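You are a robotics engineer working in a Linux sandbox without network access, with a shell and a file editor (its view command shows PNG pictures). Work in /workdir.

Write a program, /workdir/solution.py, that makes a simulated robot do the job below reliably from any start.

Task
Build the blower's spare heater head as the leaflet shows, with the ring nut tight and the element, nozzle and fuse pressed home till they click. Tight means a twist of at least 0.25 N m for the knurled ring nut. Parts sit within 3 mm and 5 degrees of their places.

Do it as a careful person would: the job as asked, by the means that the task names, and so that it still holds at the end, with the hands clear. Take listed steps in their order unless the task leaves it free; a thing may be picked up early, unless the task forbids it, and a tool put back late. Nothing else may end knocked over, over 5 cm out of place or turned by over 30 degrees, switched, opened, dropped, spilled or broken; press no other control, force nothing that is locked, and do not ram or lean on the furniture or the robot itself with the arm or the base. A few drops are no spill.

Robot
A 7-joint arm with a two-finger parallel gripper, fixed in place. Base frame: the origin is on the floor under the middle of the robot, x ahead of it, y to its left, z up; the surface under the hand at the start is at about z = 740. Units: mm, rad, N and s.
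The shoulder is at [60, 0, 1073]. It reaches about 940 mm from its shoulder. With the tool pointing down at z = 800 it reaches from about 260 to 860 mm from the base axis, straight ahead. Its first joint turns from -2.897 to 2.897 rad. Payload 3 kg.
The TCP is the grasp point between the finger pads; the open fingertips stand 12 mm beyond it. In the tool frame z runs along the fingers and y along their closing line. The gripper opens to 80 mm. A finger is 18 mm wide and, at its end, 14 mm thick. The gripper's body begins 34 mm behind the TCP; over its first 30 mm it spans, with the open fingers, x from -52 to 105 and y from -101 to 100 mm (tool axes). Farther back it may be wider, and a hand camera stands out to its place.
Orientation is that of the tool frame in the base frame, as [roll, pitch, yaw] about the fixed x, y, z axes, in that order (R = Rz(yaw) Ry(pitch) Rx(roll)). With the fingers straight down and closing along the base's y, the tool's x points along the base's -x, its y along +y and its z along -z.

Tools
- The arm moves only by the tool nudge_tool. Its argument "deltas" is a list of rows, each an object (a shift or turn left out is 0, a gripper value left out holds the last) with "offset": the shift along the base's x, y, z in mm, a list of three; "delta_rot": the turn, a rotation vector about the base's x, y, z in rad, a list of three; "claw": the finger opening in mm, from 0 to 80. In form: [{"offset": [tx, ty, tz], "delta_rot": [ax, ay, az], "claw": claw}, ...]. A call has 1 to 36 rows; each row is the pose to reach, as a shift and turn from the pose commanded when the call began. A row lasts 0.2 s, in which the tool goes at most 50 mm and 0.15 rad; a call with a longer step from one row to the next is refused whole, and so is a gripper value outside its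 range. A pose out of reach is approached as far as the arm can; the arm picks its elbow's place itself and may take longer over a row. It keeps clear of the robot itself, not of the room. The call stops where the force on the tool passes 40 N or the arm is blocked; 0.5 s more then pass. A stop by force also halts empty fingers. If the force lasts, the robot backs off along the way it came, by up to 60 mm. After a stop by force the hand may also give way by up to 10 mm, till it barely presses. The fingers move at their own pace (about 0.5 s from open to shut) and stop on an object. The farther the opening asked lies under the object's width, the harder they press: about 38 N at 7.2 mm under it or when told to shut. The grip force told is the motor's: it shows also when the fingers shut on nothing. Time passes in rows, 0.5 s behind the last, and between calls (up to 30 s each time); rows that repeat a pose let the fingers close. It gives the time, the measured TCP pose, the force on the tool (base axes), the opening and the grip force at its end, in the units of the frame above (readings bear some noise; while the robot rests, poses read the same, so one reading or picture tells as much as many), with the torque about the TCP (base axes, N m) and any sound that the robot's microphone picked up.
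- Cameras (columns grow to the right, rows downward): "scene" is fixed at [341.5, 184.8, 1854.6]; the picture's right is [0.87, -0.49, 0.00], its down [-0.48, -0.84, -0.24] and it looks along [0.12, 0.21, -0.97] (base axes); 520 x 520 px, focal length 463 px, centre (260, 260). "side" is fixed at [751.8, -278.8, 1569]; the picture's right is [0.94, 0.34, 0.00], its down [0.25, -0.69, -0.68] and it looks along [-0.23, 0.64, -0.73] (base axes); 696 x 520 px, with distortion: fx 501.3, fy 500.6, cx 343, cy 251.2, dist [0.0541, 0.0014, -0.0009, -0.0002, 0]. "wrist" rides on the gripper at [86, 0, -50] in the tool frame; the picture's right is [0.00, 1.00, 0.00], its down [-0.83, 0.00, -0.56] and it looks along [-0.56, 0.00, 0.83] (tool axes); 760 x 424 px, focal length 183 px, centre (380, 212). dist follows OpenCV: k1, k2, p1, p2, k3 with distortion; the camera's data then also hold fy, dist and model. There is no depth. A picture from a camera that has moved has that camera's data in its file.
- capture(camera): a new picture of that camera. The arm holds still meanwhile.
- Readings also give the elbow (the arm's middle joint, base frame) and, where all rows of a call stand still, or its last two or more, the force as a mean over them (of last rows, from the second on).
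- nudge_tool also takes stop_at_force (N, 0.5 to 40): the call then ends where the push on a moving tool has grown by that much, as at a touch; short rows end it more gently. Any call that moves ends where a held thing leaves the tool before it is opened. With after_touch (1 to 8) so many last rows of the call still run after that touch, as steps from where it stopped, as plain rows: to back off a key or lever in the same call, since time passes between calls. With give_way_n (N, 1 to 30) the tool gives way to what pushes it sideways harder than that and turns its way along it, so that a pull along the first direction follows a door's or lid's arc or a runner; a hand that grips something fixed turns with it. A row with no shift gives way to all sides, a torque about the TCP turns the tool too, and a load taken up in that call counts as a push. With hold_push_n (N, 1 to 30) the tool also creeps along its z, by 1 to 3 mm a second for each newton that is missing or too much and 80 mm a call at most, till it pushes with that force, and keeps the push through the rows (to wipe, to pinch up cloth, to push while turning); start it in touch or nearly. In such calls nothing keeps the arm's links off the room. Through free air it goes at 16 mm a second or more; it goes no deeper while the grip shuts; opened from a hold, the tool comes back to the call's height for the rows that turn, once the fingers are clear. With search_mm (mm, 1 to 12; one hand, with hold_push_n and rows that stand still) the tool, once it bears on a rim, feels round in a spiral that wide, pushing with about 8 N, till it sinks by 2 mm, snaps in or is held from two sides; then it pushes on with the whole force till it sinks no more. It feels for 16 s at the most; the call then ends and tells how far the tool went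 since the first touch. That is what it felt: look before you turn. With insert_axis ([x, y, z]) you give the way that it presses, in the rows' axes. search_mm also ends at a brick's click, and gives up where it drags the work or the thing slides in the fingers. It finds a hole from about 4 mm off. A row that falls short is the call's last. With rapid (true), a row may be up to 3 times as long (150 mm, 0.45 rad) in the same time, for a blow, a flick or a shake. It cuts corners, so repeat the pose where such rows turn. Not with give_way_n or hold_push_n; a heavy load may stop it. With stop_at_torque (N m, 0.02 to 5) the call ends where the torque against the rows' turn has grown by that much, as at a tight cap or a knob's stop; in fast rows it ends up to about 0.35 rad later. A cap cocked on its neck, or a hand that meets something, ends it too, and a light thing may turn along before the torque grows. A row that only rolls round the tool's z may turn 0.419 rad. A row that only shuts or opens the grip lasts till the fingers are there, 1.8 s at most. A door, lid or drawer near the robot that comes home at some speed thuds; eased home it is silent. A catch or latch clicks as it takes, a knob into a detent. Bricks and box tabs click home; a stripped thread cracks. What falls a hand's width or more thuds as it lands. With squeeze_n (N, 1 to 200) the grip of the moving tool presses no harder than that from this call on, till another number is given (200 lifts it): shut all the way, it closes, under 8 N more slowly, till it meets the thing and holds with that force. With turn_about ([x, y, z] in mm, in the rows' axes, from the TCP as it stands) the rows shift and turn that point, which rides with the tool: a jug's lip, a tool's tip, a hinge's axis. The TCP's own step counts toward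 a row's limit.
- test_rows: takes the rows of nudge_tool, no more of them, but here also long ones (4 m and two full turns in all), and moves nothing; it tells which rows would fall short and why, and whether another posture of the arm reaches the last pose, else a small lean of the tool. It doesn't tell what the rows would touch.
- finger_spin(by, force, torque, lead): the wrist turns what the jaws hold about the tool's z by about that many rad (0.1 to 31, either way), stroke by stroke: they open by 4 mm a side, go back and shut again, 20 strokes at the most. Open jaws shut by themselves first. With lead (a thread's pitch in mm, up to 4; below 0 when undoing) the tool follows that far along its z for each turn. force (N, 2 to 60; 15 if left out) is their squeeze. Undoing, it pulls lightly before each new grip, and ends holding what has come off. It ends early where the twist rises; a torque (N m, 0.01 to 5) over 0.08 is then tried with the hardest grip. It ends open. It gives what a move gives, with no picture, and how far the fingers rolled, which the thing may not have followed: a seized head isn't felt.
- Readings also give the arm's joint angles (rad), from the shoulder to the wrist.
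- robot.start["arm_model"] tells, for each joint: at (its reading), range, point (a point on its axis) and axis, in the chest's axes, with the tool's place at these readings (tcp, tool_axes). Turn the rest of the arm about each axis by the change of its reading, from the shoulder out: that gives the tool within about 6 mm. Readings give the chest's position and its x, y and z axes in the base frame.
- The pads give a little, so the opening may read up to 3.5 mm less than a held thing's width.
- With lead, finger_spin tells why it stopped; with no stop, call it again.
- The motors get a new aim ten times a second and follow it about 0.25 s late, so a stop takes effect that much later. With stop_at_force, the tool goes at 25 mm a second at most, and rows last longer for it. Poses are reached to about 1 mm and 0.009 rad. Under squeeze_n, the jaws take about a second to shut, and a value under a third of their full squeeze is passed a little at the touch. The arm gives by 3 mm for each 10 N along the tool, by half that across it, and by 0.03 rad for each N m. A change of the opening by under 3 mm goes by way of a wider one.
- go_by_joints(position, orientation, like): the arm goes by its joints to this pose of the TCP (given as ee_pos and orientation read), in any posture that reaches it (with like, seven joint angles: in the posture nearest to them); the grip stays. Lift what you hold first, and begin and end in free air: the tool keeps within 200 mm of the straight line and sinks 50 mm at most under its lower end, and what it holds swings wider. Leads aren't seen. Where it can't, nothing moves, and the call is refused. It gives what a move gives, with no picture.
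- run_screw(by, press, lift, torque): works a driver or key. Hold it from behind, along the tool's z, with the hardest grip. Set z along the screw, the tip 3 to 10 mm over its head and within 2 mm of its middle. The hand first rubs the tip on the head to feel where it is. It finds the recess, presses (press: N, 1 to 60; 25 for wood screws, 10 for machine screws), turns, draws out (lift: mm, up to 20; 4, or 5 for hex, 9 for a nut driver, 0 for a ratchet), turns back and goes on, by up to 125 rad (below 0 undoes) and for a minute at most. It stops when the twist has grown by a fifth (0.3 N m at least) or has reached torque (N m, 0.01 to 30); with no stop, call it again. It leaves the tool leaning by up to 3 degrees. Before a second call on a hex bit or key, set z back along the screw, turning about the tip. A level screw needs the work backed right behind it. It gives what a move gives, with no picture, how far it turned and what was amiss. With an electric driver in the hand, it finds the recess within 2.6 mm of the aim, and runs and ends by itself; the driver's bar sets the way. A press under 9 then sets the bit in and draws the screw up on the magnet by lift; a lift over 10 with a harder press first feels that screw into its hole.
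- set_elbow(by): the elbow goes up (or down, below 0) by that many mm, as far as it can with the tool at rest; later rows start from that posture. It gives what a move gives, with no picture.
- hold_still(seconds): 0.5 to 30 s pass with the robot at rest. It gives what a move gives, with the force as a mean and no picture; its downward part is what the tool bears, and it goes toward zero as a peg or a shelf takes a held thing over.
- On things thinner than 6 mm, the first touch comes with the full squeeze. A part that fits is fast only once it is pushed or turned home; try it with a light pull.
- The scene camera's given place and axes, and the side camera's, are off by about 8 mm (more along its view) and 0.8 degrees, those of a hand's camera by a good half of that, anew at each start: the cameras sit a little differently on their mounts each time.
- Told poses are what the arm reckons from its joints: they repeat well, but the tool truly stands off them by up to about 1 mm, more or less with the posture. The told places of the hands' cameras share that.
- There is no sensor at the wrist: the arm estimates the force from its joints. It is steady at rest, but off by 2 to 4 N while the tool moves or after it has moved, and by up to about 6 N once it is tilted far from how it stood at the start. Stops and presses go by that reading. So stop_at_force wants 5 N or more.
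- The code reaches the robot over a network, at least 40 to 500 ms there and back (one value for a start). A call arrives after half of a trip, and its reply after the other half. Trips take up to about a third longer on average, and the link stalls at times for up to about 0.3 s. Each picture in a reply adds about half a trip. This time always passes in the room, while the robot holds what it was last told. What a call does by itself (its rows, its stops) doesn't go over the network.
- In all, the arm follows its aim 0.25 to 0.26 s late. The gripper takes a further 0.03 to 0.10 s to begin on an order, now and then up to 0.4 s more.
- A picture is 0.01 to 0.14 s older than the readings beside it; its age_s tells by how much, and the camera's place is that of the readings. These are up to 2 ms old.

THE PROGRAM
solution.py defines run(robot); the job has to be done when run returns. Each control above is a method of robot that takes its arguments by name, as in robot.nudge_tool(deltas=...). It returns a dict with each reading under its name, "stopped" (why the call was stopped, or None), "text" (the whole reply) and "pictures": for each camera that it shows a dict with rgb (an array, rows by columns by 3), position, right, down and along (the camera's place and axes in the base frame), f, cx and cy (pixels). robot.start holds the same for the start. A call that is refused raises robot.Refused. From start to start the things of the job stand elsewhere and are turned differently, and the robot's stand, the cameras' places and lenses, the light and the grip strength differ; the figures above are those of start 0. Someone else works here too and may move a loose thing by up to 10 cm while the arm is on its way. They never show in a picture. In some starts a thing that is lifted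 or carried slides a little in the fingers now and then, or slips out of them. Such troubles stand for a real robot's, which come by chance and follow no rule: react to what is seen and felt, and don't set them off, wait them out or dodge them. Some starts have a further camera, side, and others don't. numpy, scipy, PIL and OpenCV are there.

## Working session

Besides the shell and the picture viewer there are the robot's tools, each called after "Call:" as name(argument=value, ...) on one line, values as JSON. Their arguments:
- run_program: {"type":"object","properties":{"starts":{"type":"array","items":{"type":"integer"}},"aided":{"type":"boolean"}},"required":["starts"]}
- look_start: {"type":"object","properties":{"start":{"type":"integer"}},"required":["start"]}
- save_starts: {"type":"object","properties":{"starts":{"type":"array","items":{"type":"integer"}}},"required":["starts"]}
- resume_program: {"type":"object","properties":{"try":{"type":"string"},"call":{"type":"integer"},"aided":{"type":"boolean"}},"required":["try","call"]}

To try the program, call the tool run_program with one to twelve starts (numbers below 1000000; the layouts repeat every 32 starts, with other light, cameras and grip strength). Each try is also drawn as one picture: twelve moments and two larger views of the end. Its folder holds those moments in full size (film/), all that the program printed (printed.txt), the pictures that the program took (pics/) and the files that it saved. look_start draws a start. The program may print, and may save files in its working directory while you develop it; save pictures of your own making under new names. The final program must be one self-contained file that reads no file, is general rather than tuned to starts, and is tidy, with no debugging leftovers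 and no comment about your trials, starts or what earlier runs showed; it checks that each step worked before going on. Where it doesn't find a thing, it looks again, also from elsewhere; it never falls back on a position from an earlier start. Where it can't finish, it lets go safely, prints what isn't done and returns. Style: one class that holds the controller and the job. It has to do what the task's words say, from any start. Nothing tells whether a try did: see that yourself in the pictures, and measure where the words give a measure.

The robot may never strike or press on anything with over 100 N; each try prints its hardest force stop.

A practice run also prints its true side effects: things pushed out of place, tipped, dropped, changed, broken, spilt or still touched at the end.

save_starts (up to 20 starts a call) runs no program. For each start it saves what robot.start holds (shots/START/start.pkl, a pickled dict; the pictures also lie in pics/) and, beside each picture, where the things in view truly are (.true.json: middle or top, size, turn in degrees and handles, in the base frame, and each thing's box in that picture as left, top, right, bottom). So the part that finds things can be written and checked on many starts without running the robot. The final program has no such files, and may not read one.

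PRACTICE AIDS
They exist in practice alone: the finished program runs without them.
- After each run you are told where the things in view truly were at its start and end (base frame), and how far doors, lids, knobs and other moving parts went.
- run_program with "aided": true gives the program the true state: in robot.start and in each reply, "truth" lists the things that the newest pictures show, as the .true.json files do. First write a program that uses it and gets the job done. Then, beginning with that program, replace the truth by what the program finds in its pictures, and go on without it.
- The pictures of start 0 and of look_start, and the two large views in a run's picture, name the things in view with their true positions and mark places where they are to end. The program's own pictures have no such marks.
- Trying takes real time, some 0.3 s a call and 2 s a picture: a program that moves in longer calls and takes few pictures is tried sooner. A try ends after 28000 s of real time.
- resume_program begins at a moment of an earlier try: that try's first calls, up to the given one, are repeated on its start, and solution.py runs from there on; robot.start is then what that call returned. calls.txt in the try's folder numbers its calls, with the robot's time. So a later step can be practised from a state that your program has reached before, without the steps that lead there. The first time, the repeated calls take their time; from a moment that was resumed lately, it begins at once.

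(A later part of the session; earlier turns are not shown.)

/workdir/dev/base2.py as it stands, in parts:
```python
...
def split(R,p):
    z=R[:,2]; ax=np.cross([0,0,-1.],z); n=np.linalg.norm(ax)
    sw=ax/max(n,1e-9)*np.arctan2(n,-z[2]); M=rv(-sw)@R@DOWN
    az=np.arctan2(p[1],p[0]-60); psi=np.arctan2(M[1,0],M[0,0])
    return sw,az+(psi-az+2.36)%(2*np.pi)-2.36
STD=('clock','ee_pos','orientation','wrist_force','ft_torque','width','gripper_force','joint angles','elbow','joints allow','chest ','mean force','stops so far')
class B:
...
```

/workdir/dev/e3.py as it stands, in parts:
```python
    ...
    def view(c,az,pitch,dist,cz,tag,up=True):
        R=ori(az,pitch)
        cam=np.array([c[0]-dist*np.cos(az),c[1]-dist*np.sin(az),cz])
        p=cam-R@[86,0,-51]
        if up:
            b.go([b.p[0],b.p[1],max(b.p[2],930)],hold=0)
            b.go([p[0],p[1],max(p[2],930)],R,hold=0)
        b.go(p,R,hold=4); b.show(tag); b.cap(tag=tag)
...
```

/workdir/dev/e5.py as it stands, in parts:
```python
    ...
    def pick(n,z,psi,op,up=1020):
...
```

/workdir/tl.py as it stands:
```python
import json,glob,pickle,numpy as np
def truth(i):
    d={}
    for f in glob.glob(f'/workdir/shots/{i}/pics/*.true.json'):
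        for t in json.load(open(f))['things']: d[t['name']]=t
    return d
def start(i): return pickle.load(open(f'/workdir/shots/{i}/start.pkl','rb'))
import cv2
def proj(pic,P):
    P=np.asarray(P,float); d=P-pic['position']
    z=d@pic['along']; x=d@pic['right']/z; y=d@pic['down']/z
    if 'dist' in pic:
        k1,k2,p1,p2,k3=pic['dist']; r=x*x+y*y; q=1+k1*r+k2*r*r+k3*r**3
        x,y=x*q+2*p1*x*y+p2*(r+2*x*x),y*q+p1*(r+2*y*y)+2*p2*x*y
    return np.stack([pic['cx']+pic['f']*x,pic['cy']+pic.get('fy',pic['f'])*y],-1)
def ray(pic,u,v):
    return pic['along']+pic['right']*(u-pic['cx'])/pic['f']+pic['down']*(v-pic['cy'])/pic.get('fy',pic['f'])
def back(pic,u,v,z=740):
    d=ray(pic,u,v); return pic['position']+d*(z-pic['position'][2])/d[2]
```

View /workdir/v/a.png

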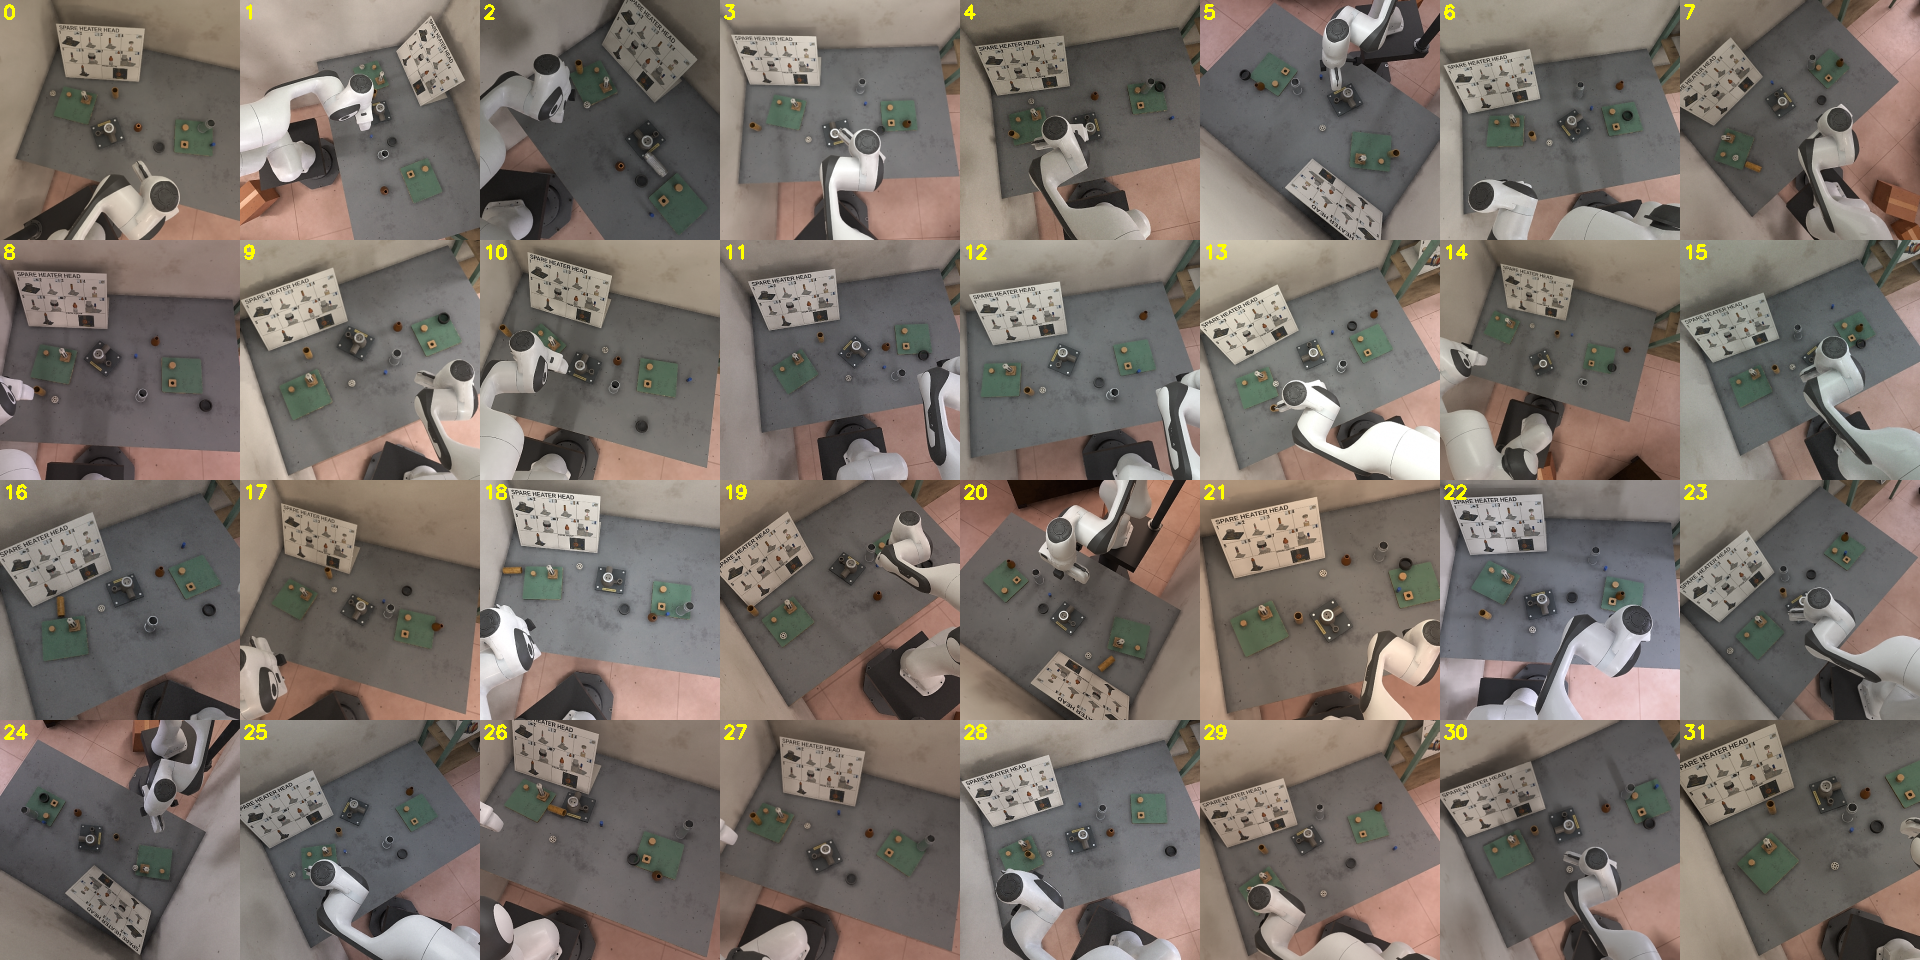

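View /workdir/v/b.png

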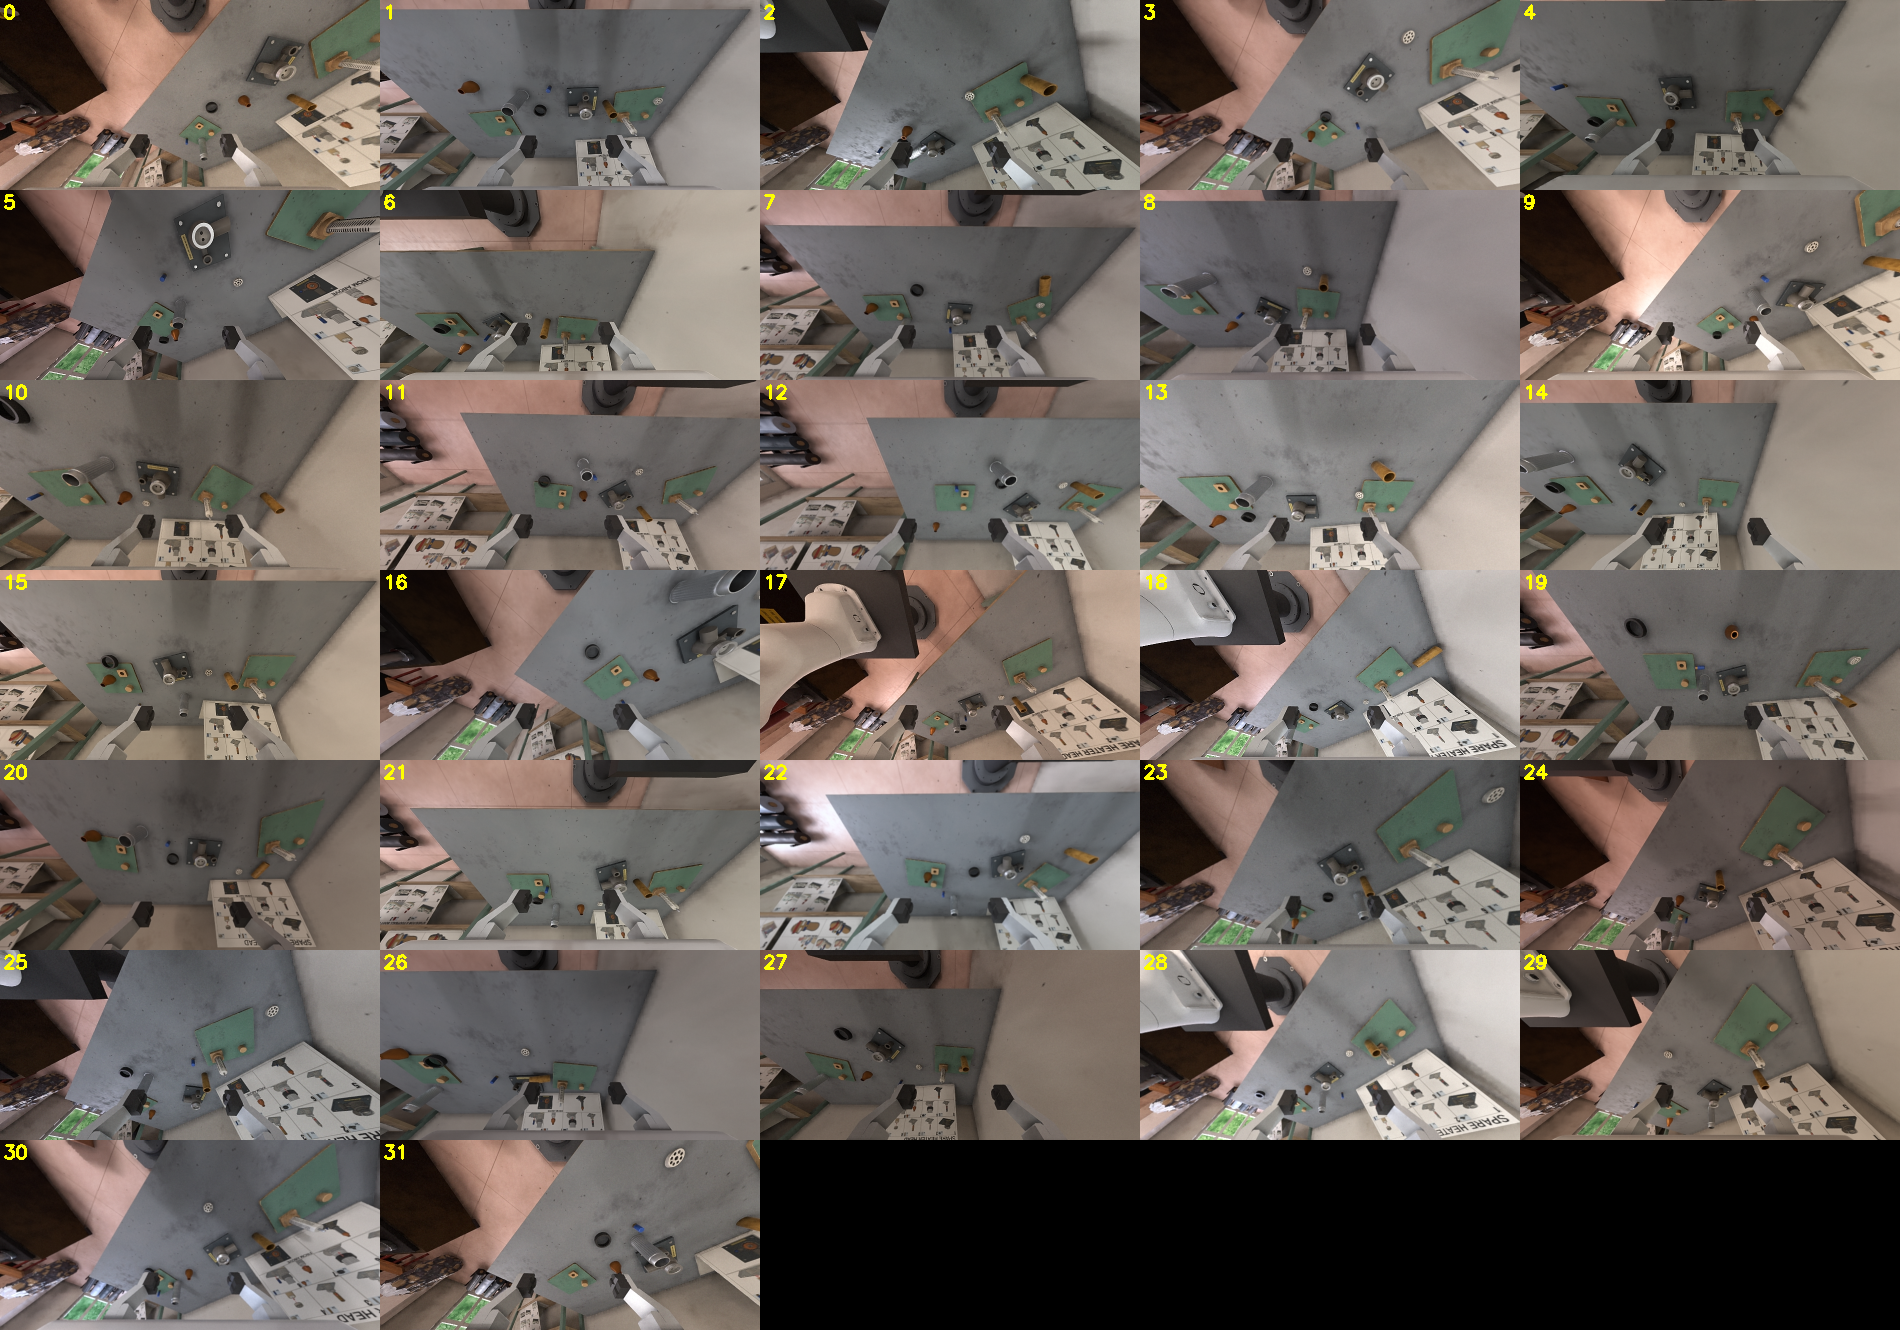

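```bash
mkdir -p /workdir/src; cd /workdir; cat > src/a_geom.py <<'EOF'
"""Builds the blower's spare heater head: element, sleeve, disc, guard, ring nut, nozzle, fuse.

Lengths are in mm and angles in rad, in the robot's base frame unless said otherwise.
"""
import itertools
from types import SimpleNamespace as Record

import cv2
import numpy as np
from scipy import ndimage
from scipy.optimize import least_squares
from scipy.spatial.transform import Rotation

UP = np.array([0.0, 0.0, 1.0])
TOOL_DOWN = np.diag([-1.0, 1.0, -1.0])
TABLE_Z = 740.0
TABLE_HALF = np.array([400.0, 600.0])


# ---------------------------------------------------------------- geometry

def unit(v):
    return v / np.maximum(np.linalg.norm(v, axis=-1, keepdims=True), 1e-9)


def rot(vector):
    return Rotation.from_rotvec(vector).as_matrix()


def rot_vector(R):
    return Rotation.from_matrix(R).as_rotvec()


def rot_z(angle):
    return rot(np.multiply.outer(angle, UP))


def wrap(angle, period=2 * np.pi):
    return (angle + period / 2) % period - period / 2


def heading(angle):
    return np.stack([np.cos(angle), np.sin(angle), np.zeros_like(angle)], -1)


def at_height(point, z):
    return np.array([point[0], point[1], z], float)


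def swing(a, b):
    """The shortest turn that takes direction a to direction b, as a rotation vector."""
    axis = np.cross(a, b)
    return unit(axis) * np.arctan2(np.linalg.norm(axis), np.dot(a, b))


def tool_axes(side, lean=0.0):
    """Hand leaning toward the compass angle `side`, camera on top (below if lean < 0)."""
    return rot_z(side) @ rot([0.0, lean, 0.0]) @ TOOL_DOWN


def grid(*axes):
    return np.stack(np.meshgrid(*axes, indexing="ij"), -1).reshape(-1, len(axes))


# ---------------------------------------------------------------- pictures

def make_view(picture):
    """A pinhole view with log colours; o and A are the camera's place and axes."""
    K = np.array([[picture["f"], 0, picture["cx"]],
                  [0, picture.get("fy", picture["f"]), picture["cy"]], [0, 0, 1.0]])
    rgb = np.ascontiguousarray(picture["rgb"]).astype(np.float32)
    if picture.get("dist") is not None:
        rgb = cv2.undistort(rgb, K, np.array(picture["dist"], float))
    A = Rotation.from_matrix(np.stack([picture[k] for k in ("right", "down", "along")], 1))
    return Record(log=np.log(rgb + 8), K=K, o=np.array(picture["position"], float),
                  A=A.as_matrix(), free=(rgb.max(2) > 0).astype(np.float32), tool=None)


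def project(view, points):
    h = (points - view.o) @ (view.A @ view.K.T)
    return h[..., :2] / np.maximum(h[..., 2:], 1e-3)


def rays(view, pixels):
    pixels = np.asarray(pixels, float)
    return np.concatenate([pixels, np.ones_like(pixels[..., :1])], -1) @ np.linalg.inv(view.K).T @ view.A.T


def onto_level(view, pixels, z):
    d = rays(view, pixels)
    return view.o + d * (z - view.o[2]) / d[..., 2:]


def sample(image, pixels):
    """Bilinear samples of an image at an array of pixel places (0 outside)."""
    flat = np.clip(pixels.reshape(-1, 2), -9, 9999).astype(np.float32)
    padded = np.pad(flat, ((0, -len(flat) % 512 + 512), (0, 0))).reshape(-1, 512, 2)
    values = cv2.remap(image, padded, None, cv2.INTER_LINEAR)
    return values.reshape((-1,) + image.shape[2:])[:len(flat)].reshape(pixels.shape[:-1] + image.shape[2:])


def tones(log):
    """Brightness, redness and blueness of log colours."""
    r, g, b = np.moveaxis(log, -1, 0)
    return np.stack([(r + g + b) / 3, r - g, b - g], -1)


def plan_points(centre, yaw, half, cell, z=TABLE_Z):
    """A level grid of points round `centre`; the first index runs along the heading `yaw`."""
    a, b = (np.arange(-(h // cell), h // cell + 1) * cell for h in np.broadcast_to(half, 2))
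    return at_height(centre, z) + a[:, None, None] * heading(yaw) + b[None, :, None] * heading(yaw + np.pi / 2)
EOF
cat > dev/t1.py <<'EOF'
import sys; sys.path.insert(0,'/workdir')
exec(open('/workdir/src/a_geom.py').read())
import tl,time
def table_likeness(view, points):
    uv=project(view,points); seen=sample(view.free,uv)>0.99
    t=tones(sample(view.log,uv))-view.table
    d=np.sqrt((t[...,0]/0.35)**2+(t[...,1]/0.07)**2+(t[...,2]/0.07)**2)
    return np.clip(1.5*(1.1-d),-1,1)*seen
def table_tone(view):
    pts=plan_points([400,100],0.,750,12.).reshape(-1,3); r=np.hypot(pts[:,0]-60,pts[:,1]); pts=pts[(r>350)&(r<850)&(pts[:,0]>100)]
    uv=project(view,pts); t=tones(sample(view.log,uv))[sample(view.free,uv)>0.99]
    t=t[(np.abs(t[:,1:])<0.2).all(1)]
    seeds=t[::max(1,len(t)//200)]
    near=(np.abs(t[None]-seeds[:,None])<[0.15,0.03,0.03]).all(2)
    return np.median(t[near[near.sum(1).argmax()]],0)
def find_table(views):
    best=(-1e9,)
    def search(centre,yaws,slack,cell):
        best=(-1e9,)
        n=(TABLE_HALF//cell).astype(int)*2+1; band=int(60//cell)*2
        for yaw in yaws:
            P=plan_points(centre,yaw,TABLE_HALF+slack+70,cell)
            L=sum(table_likeness(v,P) for v in views).astype(np.float32)
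            box=lambda m:cv2.boxFilter(L,-1,(int(m[1]),int(m[0])),normalize=False,borderType=cv2.BORDER_CONSTANT)
            S=3*box(n)-box(n+band)-box(n-band)*0.9
            i=np.unravel_index(S.argmax(),S.shape)
            if S[i]>best[0]: best=S[i],P[i],yaw,L
        return best
    _,c,yaw,_=search([600,250],np.radians(np.arange(-90,90,3)),500,20.)
    _,c,yaw,L=search(c,yaw+np.radians(np.arange(-3,3.1,.5)),40,5.)
    return c,yaw,L
if __name__=='__main__':
    ims=[];out={}
    for i in range(32):
        s=tl.start(i); V=[make_view(s['pictures'][k]) for k in ('scene','wrist')]
        V[1].free[262:]=0
        for v in V: v.table=table_tone(v)
        t=time.time(); c,yaw,L=find_table(V); out[i]=(c,yaw)
        P=np.array([x['centre'] for x in tl.truth(i).values()]); Q=(P-c)@rot_z(yaw); B=(np.array([60,0,0])-c)@rot_z(yaw)
        print(i,B[:2].round(),np.degrees(yaw).round(1),Q.min(0)[:2].round(),Q.max(0)[:2].round(),round(time.time()-t,1),end=' | ' if i%2==0 else '\n')
        im=s['pictures']['scene']['rgb'][:,:,::-1].copy()
        C=c+(np.array([[1,1,0],[1,-1,0],[-1,-1,0],[-1,1,0]])*[400,600,0])@rot_z(yaw).T
        cv2.polylines(im,[project(V[0],C).astype(np.int32)],True,(0,255,255),2); ims.append(cv2.resize(im,(200,200),interpolation=cv2.INTER_AREA))
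    cv2.imwrite('/workdir/v/a.png',np.vstack([np.hstack(ims[r:r+8]) for r in range(0,32,8)]))
    import pickle; pickle.dump(out,open('/workdir/dev/tables.pkl','wb'))
EOF
python3 dev/t1.py
```

```text
0 [-652.  146.] 45.5 [-149. -342.] [ 72. 555.] 0.4 | 1 [-570.   -5.] 0.0 [-161. -300.] [ -6. 478.] 0.4
2 [-651.  379.] 44.0 [-165.   42.] [ 49. 786.] 0.3 | 3 [-699.   -7.] 44.0 [-171. -345.] [125. 499.] 0.3
4 [-592.   93.] 0.5 [-170. -384.] [ 87. 468.] 0.5 | 5 [-629.  -25.] 45.0 [-163. -398.] [ 82. 458.] 0.5
6 [-596. -165.] 0.5 [-126. -366.] [145. 337.] 0.4 | 7 [-597.  195.] -0.5 [-202. -401.] [109. 451.] 0.4
8 [-595.   90.] 0.0 [-207. -422.] [117. 372.] 0.4 | 9 [-659.   39.] 44.5 [-142. -381.] [ 78. 345.] 0.5
10 [-583.   73.] 0.0 [-289. -481.] [ 48. 504.] 0.4 | 11 [-585.   95.] 0.0 [-224. -352.] [ 55. 352.] 0.4
12 [-586. -150.] 0.5 [-228. -425.] [182. 360.] 0.4 | 13 [-606. -120.] 0.5 [-202. -396.] [ 80. 406.] 0.5
14 [-583.  -32.] 0.0 [-225. -490.] [ 79. 389.] 0.5 | 15 [-590.   60.] -0.5 [-151. -312.] [142. 371.] 0.5
16 [-639.  -50.] 45.0 [-212. -336.] [137. 345.] 0.5 | 17 [-699.  -35.] 45.0 [ -32. -393.] [151. 345.] 0.4
18 [-718.   91.] 45.5 [-175. -323.] [ 54. 567.] 0.3 | 19 [-585.   -0.] -0.5 [-224. -380.] [ 69. 500.] 0.3
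20 [-585.   40.] -0.5 [-112. -369.] [ 88. 387.] 0.3 | 21 [-591.  158.] -1.0 [-126. -284.] [131. 390.] 0.3
22 [-590.  155.] 0.0 [-247. -310.] [143. 373.] 0.3 | 23 [-667.  166.] 45.5 [-116. -389.] [ 83. 548.] 0.4
24 [-754.  110.] 45.0 [-114. -347.] [ 36. 413.] 0.4 | 25 [-654.   35.] 45.0 [-222. -364.] [147. 493.] 0.4
26 [-590.   40.] 0.0 [-158. -381.] [ 87. 376.] 0.4 | 27 [-594.   90.] 1.0 [-241. -399.] [ 83. 465.] 0.4
28 [-669.   25.] 45.0 [-282. -355.] [112. 439.] 0.4 | 29 [-663.   56.] 45.5 [-286. -384.] [133. 417.] 0.4
30 [-719.  180.] 45.0 [-207. -386.] [ 39. 379.] 0.4 | 31 [-652.  126.] 45.5 [-221. -333.] [125. 386.] 0.5
```

View /workdir/v/a.png

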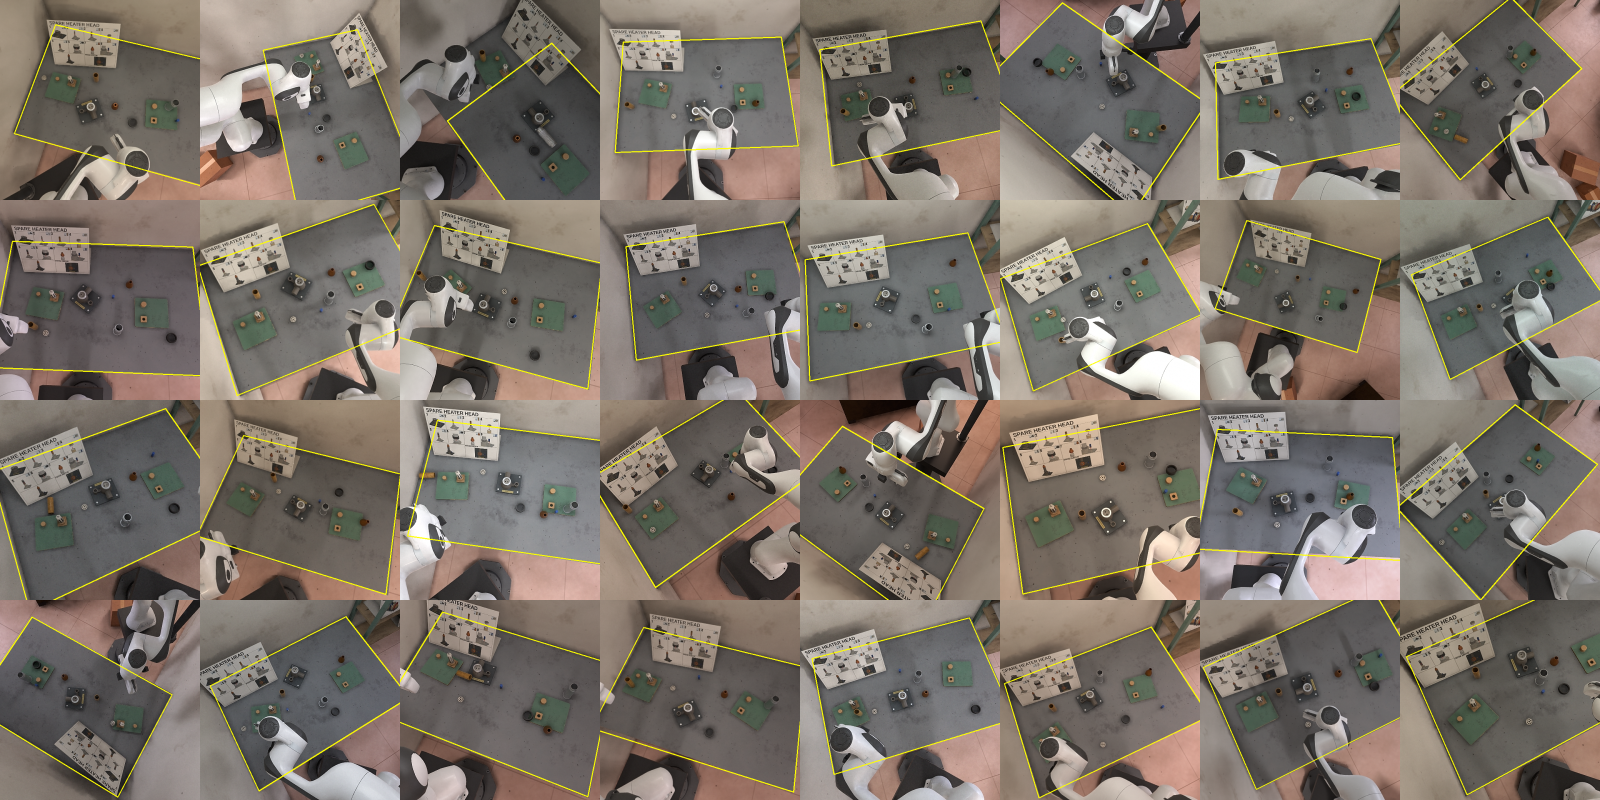

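```bash
cd /workdir; cat > src/b_model.py <<'EOF'


# ---------------------------------------------------------------- the things and their shapes

def part_kind(profile, rims, **more):
    """A round part: its outer (radius, height) profile from the foot up and its visible circles."""
    profile = np.array(profile, float)
    return Record(profile=profile, rims=rims, length=profile[-1, 1], radius=profile[:, 0].max(), **more)


KINDS = {
    "element": part_kind([(8, 0), (8, 10), (13, 10), (13, 102), (2.5, 102), (2.5, 118)],
                         [(13, 10), (13, 102), (2.5, 118)]),
    "sleeve": part_kind([(16.5, 0), (16.5, 91)], [(16.5, 0), (16.5, 91), (14, 91)]),
    "disc": part_kind([(16, 0), (16, 12)], [(16, 0), (16, 12)]),
    "guard": part_kind([(24.5, 0), (24.5, 3), (22, 3), (22, 105), (20, 105), (20, 121)],
                       [(24.5, 0), (24.5, 3), (20, 121), (18, 121)]),
    "nut": part_kind([(29, 0), (29, 21)], [(29, 0), (29, 21), (23, 21)]),
    "nozzle": part_kind([(23.5, 0), (23.5, 15), (10.3, 40), (10.3, 52)], [(23.5, 0), (10.3, 52)]),
    "fuse": part_kind([(8, 0), (8, 40)], [(8, 0), (8, 40)]),
}
TOWER = np.array([-15.0, -10.0, 0.0])       # places on the housing, from the middle of its foot
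HOLDER = np.array([46.0, -10.0, 0.0])
BOARD_HALF = np.array([100.0, 90.0, 4.5])
LEAFLET_SIZE = (420.0, 297.0)
LEAFLET_LEAN = 0.565


def pose(p, R):
    return Record(p=np.asarray(p, float), R=np.asarray(R, float))


def compose(a, b):
    return pose(a.p + a.R @ b.p, a.R @ b.R)


def inverse(a):
    return pose(-a.R.T @ a.p, a.R.T)


def block(frame, centre, half, R=np.eye(3), round=False):
    """A box, or a cylinder along its own z, placed in `frame`."""
    return Record(p=frame.p + frame.R @ centre, R=frame.R @ R, half=np.array(half, float), round=round)


def column(frame, foot, radius, z0, z1):
    return block(frame, foot + UP * (z0 + z1) / 2, [radius, radius, (z1 - z0) / 2], round=True)


def distance(solid, points):
    d = np.abs((points - solid.p) @ solid.R)
    if solid.round:
        d = np.stack([np.hypot(d[..., 0], d[..., 1]), d[..., 2]], -1) - solid.half[1:]
    else:
        d = d - solid.half
    return np.sqrt((np.maximum(d, 0) ** 2).sum(-1)) + np.minimum(d.max(-1), 0)


def part_solids(name, frame, pick=max):
    """Cylinders that enclose the part (pick=max) or lie within it (pick=min)."""
    solids = []
    profile = KINDS[name].profile
    for (r0, z0), (r1, z1) in zip(profile, profile[1:]):
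        if z1 > z0:
            steps = 1 + int(abs(r1 - r0) // 4)
            r, z = np.linspace(r0, r1, steps + 1), np.linspace(z0, z1, steps + 1)
            solids += [column(frame, np.zeros(3), pick(r[i:i + 2]), z[i], z[i + 1]) for i in range(steps)]
    return solids


def housing_solids(frame):
    return [block(frame, [0, 0, 6], [75, 65, 6]),
            column(frame, TOWER, 31, 12, 55), column(frame, TOWER, 24.3, 55, 76),
            column(frame, HOLDER, 12.7, 12, 46), block(frame, [25, -10, 26], [12, 5, 14]),
            block(frame, [-15, 35, 34], [16, 16, 30], rot([np.pi / 2, 0, 0]), round=True)]


def part_points(name, frame):
    profile = KINDS[name].profile
    z = np.union1d(profile[:, 1], np.arange(0, profile[-1, 1], 12.0))
    r = np.maximum(np.interp(z - 0.01, *profile.T[::-1]), np.interp(z + 0.01, *profile.T[::-1]))
    ring = heading(np.arange(12) * np.pi / 6)
    return (r[:, None, None] * ring + z[:, None, None] * UP).reshape(-1, 3) @ frame.R.T + frame.p


def hand_solids(opening):
    """The gripper with its fingers, cable box and camera, in the tool frame."""
    tool = pose(np.zeros(3), np.eye(3))
    solids = [block(tool, [0, 0, -47], [20.5, 101, 13]), block(tool, [0, 0, -84], [28, 101, 24]),
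              block(tool, [-40, 0, -59], [12, 20, 21]),
              block(tool, [92.3, 0, -58.8], [11.5, 13, 11.5], rot([0, -0.597, 0])),
              block(tool, [55, 0, -77.5], [26, 7, 7], rot([0, -0.443, 0]))]
    for s in (-1, 1):
        solids += [block(tool, [0, s * (opening / 2 + 7), 1], [9, 7, 11]),
                   block(tool, [0, s * (opening / 2 + 15), -22], [10.5, 12, 12])]
    return solids


def hand_points(opening):
    points = []
    for solid in hand_solids(opening):
        cells = grid(*(np.linspace(-1, 1, 2 + int(h // 7)) for h in solid.half))
        points.append(cells[np.abs(cells).max(1) == 1] * solid.half @ solid.R.T + solid.p)
    return np.vstack(points)


def clearance(solids, points, radii=0.0, cap=40.0):
    """For each set of points (first index) the least distance to the solids, up to `cap`."""
    least = np.full(len(points), cap)
    middle = (points.max(1) + points.min(1)) / 2
    reach = (np.linalg.norm(points - middle[:, None], axis=2) + radii).max(1)
    for solid in solids:
        near = np.flatnonzero(distance(solid, middle) - reach < least)
        if len(near):
            least[near] = np.minimum(least[near], (distance(solid, points[near]) - radii).min(1))
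    return least


# ---------------------------------------------------------------- the arm

def make_arm(start):
    """Joint axes and enclosing spheres (link, centre, radius) at the starting posture."""
    model = start["arm_model"]
    chest = np.array(start["chest position"], float)
    point, axis = np.array(model["point"]) + chest, unit(np.array(model["axis"], float))
    tcp = np.array(model["tcp"]) + chest
    R = Rotation.from_matrix(np.array(model["tool_axes"]).T).as_matrix()
    wrist, forearm, pitch = point[5], axis[4], axis[5]
    spheres = [(3, point[3], 85), (5, wrist, 56)]
    spheres += [(4, wrist - back * forearm + side * pitch, radius) for back, side, radius in
                ((320, 0, 66), (255, 0, 62), (200, 30, 62), (135, 65, 50), (70, 80, 52), (0, 45, 58), (0, 85, 60))]
    spheres += [(6, tcp - back * R[:, 2], 52) for back in (140, 175, 210, 250)]
    links, centres, radii = map(np.array, zip(*spheres))
    return Record(at=np.array(model["at"]), range=np.array(model["range"]), point=point, axis=axis, tcp=tcp, R=R,
                  links=links, centres=centres, radii=radii.astype(float), shoulder=point[0],
                  cross=np.cross(np.eye(3), axis[:, None, :]))


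def link_motions(arm, q):
    """How each link has turned and shifted from the starting posture, for many postures."""
    R, t, turns, shifts = np.eye(3), np.zeros(3), [], []
    for k, angle in enumerate((q - arm.at).T[..., None, None]):
        step = np.eye(3) + np.sin(angle) * arm.cross[k] + (1 - np.cos(angle)) * (arm.cross[k] @ arm.cross[k])
        t = t + (R @ (arm.point[k] - step @ arm.point[k])[..., None])[..., 0]
        R = R @ step
        turns.append(R)
        shifts.append(t)
    return np.stack(turns, 1), np.stack(shifts, 1)


def arm_spheres(arm, q):
    R, t = link_motions(arm, q)
    return np.einsum("nsij,sj->nsi", R[:, arm.links], arm.centres) + t[:, arm.links]


def solve_arm(arm, q, p, R, rounds=5):
    """Postures near q that reach the tool poses with the elbow up, and by how much they miss."""
    low, high = arm.range.T
    weight = np.array([1, 1, 0.25, 1, 1, 1, 1])
    for k in range(rounds + 1):
        turns, shifts = link_motions(arm, q)
        tcp = turns[:, 6] @ arm.tcp + shifts[:, 6]
        error = np.hstack([(p - tcp) / 400, rot_vector(R @ (turns[:, 6] @ arm.R).swapaxes(1, 2))])
        if k == rounds:
            return q, 400 * np.linalg.norm(error, axis=1)
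        axes = np.einsum("nkij,kj->nki", turns, arm.axis)
        points = np.einsum("nkij,kj->nki", turns, arm.point) + shifts
        J = np.concatenate([np.cross(axes, tcp[:, None] - points) / 400, axes], 2).swapaxes(1, 2)
        settle = np.zeros_like(q)
        settle[:, 2] = -0.25 * q[:, 2] * (k < rounds - 2)
        wanted = error - (J @ settle[..., None])[..., 0]
        JW = J * weight
        step = settle + (JW.swapaxes(1, 2) @ np.linalg.solve(
            JW @ J.swapaxes(1, 2) + 1e-3 * np.eye(6), wanted[..., None]))[..., 0]
        q = np.clip(q + step / np.maximum(np.abs(step).max(1, keepdims=True) / 0.5, 1), low, high)


def joint_room(arm, q):
    """The least distance of any joint from its limits; a nearly straight elbow counts as a limit."""
    low, high = arm.range.T.copy()
    low[3] = 0.55
    return np.minimum(q - low, high - q).min(-1)


def to_polar(arm, p, R):
    """Tool poses as bearing, radius, height, lean (a level rotation vector) and twist."""
    d = p - arm.shoulder
    bearing = np.arctan2(d[..., 1], d[..., 0])
    axis = np.cross(-UP, R[..., 2])
    lean = unit(axis) * np.arctan2(np.linalg.norm(axis, axis=-1), -R[..., 2, 2])[..., None]
    upright = rot(-lean) @ R @ TOOL_DOWN
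    middle = -arm.range[6].mean()
    twist = wrap(np.arctan2(upright[..., 1, 0], upright[..., 0, 0]) - bearing - middle) + middle
    lean = (rot_z(-bearing) @ lean[..., None])[..., 0]
    return np.stack([bearing, np.hypot(d[..., 0], d[..., 1]), p[..., 2], lean[..., 0], lean[..., 1], twist], -1)


def from_polar(arm, c):
    flat = c.reshape(-1, 6)
    p = at_height(arm.shoulder, 0) + flat[:, 1:2] * heading(flat[:, 0]) + flat[:, 2:3] * UP
    R = rot_z(flat[:, 0]) @ rot(flat[:, 3:] * [1, 1, 0]) @ rot_z(flat[:, 5]) @ TOOL_DOWN
    return p.reshape(c.shape[:-1] + (3,)), R.reshape(c.shape[:-1] + (3, 3))


def postures(arm, p, R):
    """The postures in which the arm arrives at tool poses from an easy upright one, and their misses."""
    goal = to_polar(arm, p, R)
    easy = goal * [1, 0, 0, 0, 0, 1] + [0, 480, 1000, 0, 0, 0]
    q = np.tile([0.0, 0.0, 0.0, 2.2, 0.0, 0.94, 0.0], (len(p), 1))
    q[:, 0], q[:, 6] = goal[:, 0], -goal[:, 5]
    for t in (0, 0.25, 0.5, 0.75):
        q, _ = solve_arm(arm, q, *from_polar(arm, easy + t * (goal - easy)), rounds=2)
    return solve_arm(arm, q, p, R, rounds=8)
EOF
cat > dev/t2.py <<'EOF'
import sys; sys.path.insert(0,'/workdir')
for f in 'a_geom b_model'.split(): exec(open(f'/workdir/src/{f}.py').read())
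import tl,time
np.set_printoptions(precision=2,suppress=True,linewidth=160)
s=tl.start(1); arm=make_arm(s); print(arm.R, Rotation.from_euler('xyz',s['orientation']).as_matrix())
H=np.array([563.5,164.4,0]); th=np.radians(78)
tests=[([593.4,-40.9,756.7],tool_axes(0,np.radians(50)),[-0.009, 0.993, -0.065, 1.382, 0.002, 1.634, -0.068]),
([502.,165.2,849.8],tool_axes(2.3,np.radians(50)),[0.382, 0.276, 0.195, 2.442, -1.395, 0.93, -0.546]),
([479.4,19.4,859.9],tool_axes(.3,np.radians(50)),[0.319, 0.48, -0.215, 2.025, -0.063, 1.489, -0.178])]
for b,J in ((1.9,[0.726, 0.791, 0.084, 1.813, -1.101, 1.656, -0.456]),(2.8,[0.74, 0.44, 0.002, 2.541, -2.019, 1.292, -0.145]),(1.5,[0.7, 1.028, 0.038, 1.347, -0.834, 1.932, -0.522]),(1.0,[0.642, 1.508, -0.077, 0.442, -0.607, 2.375, -0.665])):
    tests.append((H+70*heading(b)+830*UP,tool_axes(b,th),J))
p=np.array([t[0] for t in tests]);R=np.array([t[1] for t in tests]);J=np.array([t[2] for t in tests])
t=time.time(); q,m=postures(arm,p,R); print(time.time()-t)
for a,b,c in zip(q,J,m): print(a,b,round(c,2))
print(np.linalg.norm(arm_spheres(arm,q)-arm_spheres(arm,J),axis=2).max(1))
noz=part_solids('nozzle',pose([563.4,165,921],np.eye(3)))
q,m=solve_arm(arm,J[2:3],np.array([[480.5,18.8,833.9]]),R[2:3]); print(clearance(noz,arm_spheres(arm,q),arm.radii),len(hand_points(60)))
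t=time.time(); q,m=postures(arm,np.repeat(p,100,0),np.repeat(R,100,0)); print(time.time()-t)
EOF
python3 dev/t2.py
```

```text
[[-1.  0.  0.]
 [ 0.  1.  0.]
 [ 0.  0. -1.]] [[-1.  0.  0.]
 [ 0.  1.  0.]
 [ 0.  0. -1.]]
0.006321430206298828
[-0.06  1.   -0.    1.38 -0.04  1.64 -0.04] [-0.01  0.99 -0.07  1.38  0.    1.63 -0.07] 0.0
[ 0.56  0.27  0.02  2.44 -1.37  0.89 -0.56] [ 0.38  0.28  0.2   2.44 -1.4   0.93 -0.55] 0.0
[ 0.11  0.48  0.    2.01 -0.14  1.52 -0.11] [ 0.32  0.48 -0.21  2.02 -0.06  1.49 -0.18] 0.0
[ 0.79  0.79  0.01  1.82 -1.06  1.62 -0.47] [ 0.73  0.79  0.08  1.81 -1.1   1.66 -0.46] 0.0
[ 0.7   0.44  0.04  2.54 -2.03  1.3  -0.15] [ 0.74  0.44  0.    2.54 -2.02  1.29 -0.14] 0.0
[ 0.73  1.02  0.    1.36 -0.81  1.91 -0.54] [ 0.7   1.03  0.04  1.35 -0.83  1.93 -0.52] 0.0
[ 0.63  1.73 -0.11  0.1  -0.62  2.57 -0.75] [ 0.64  1.51 -0.08  0.44 -0.61  2.38 -0.67] 44.27
[11.99 14.7  28.65 13.56  5.54  6.51 71.79]
[-7.68] 702
0.06241273880004883
```

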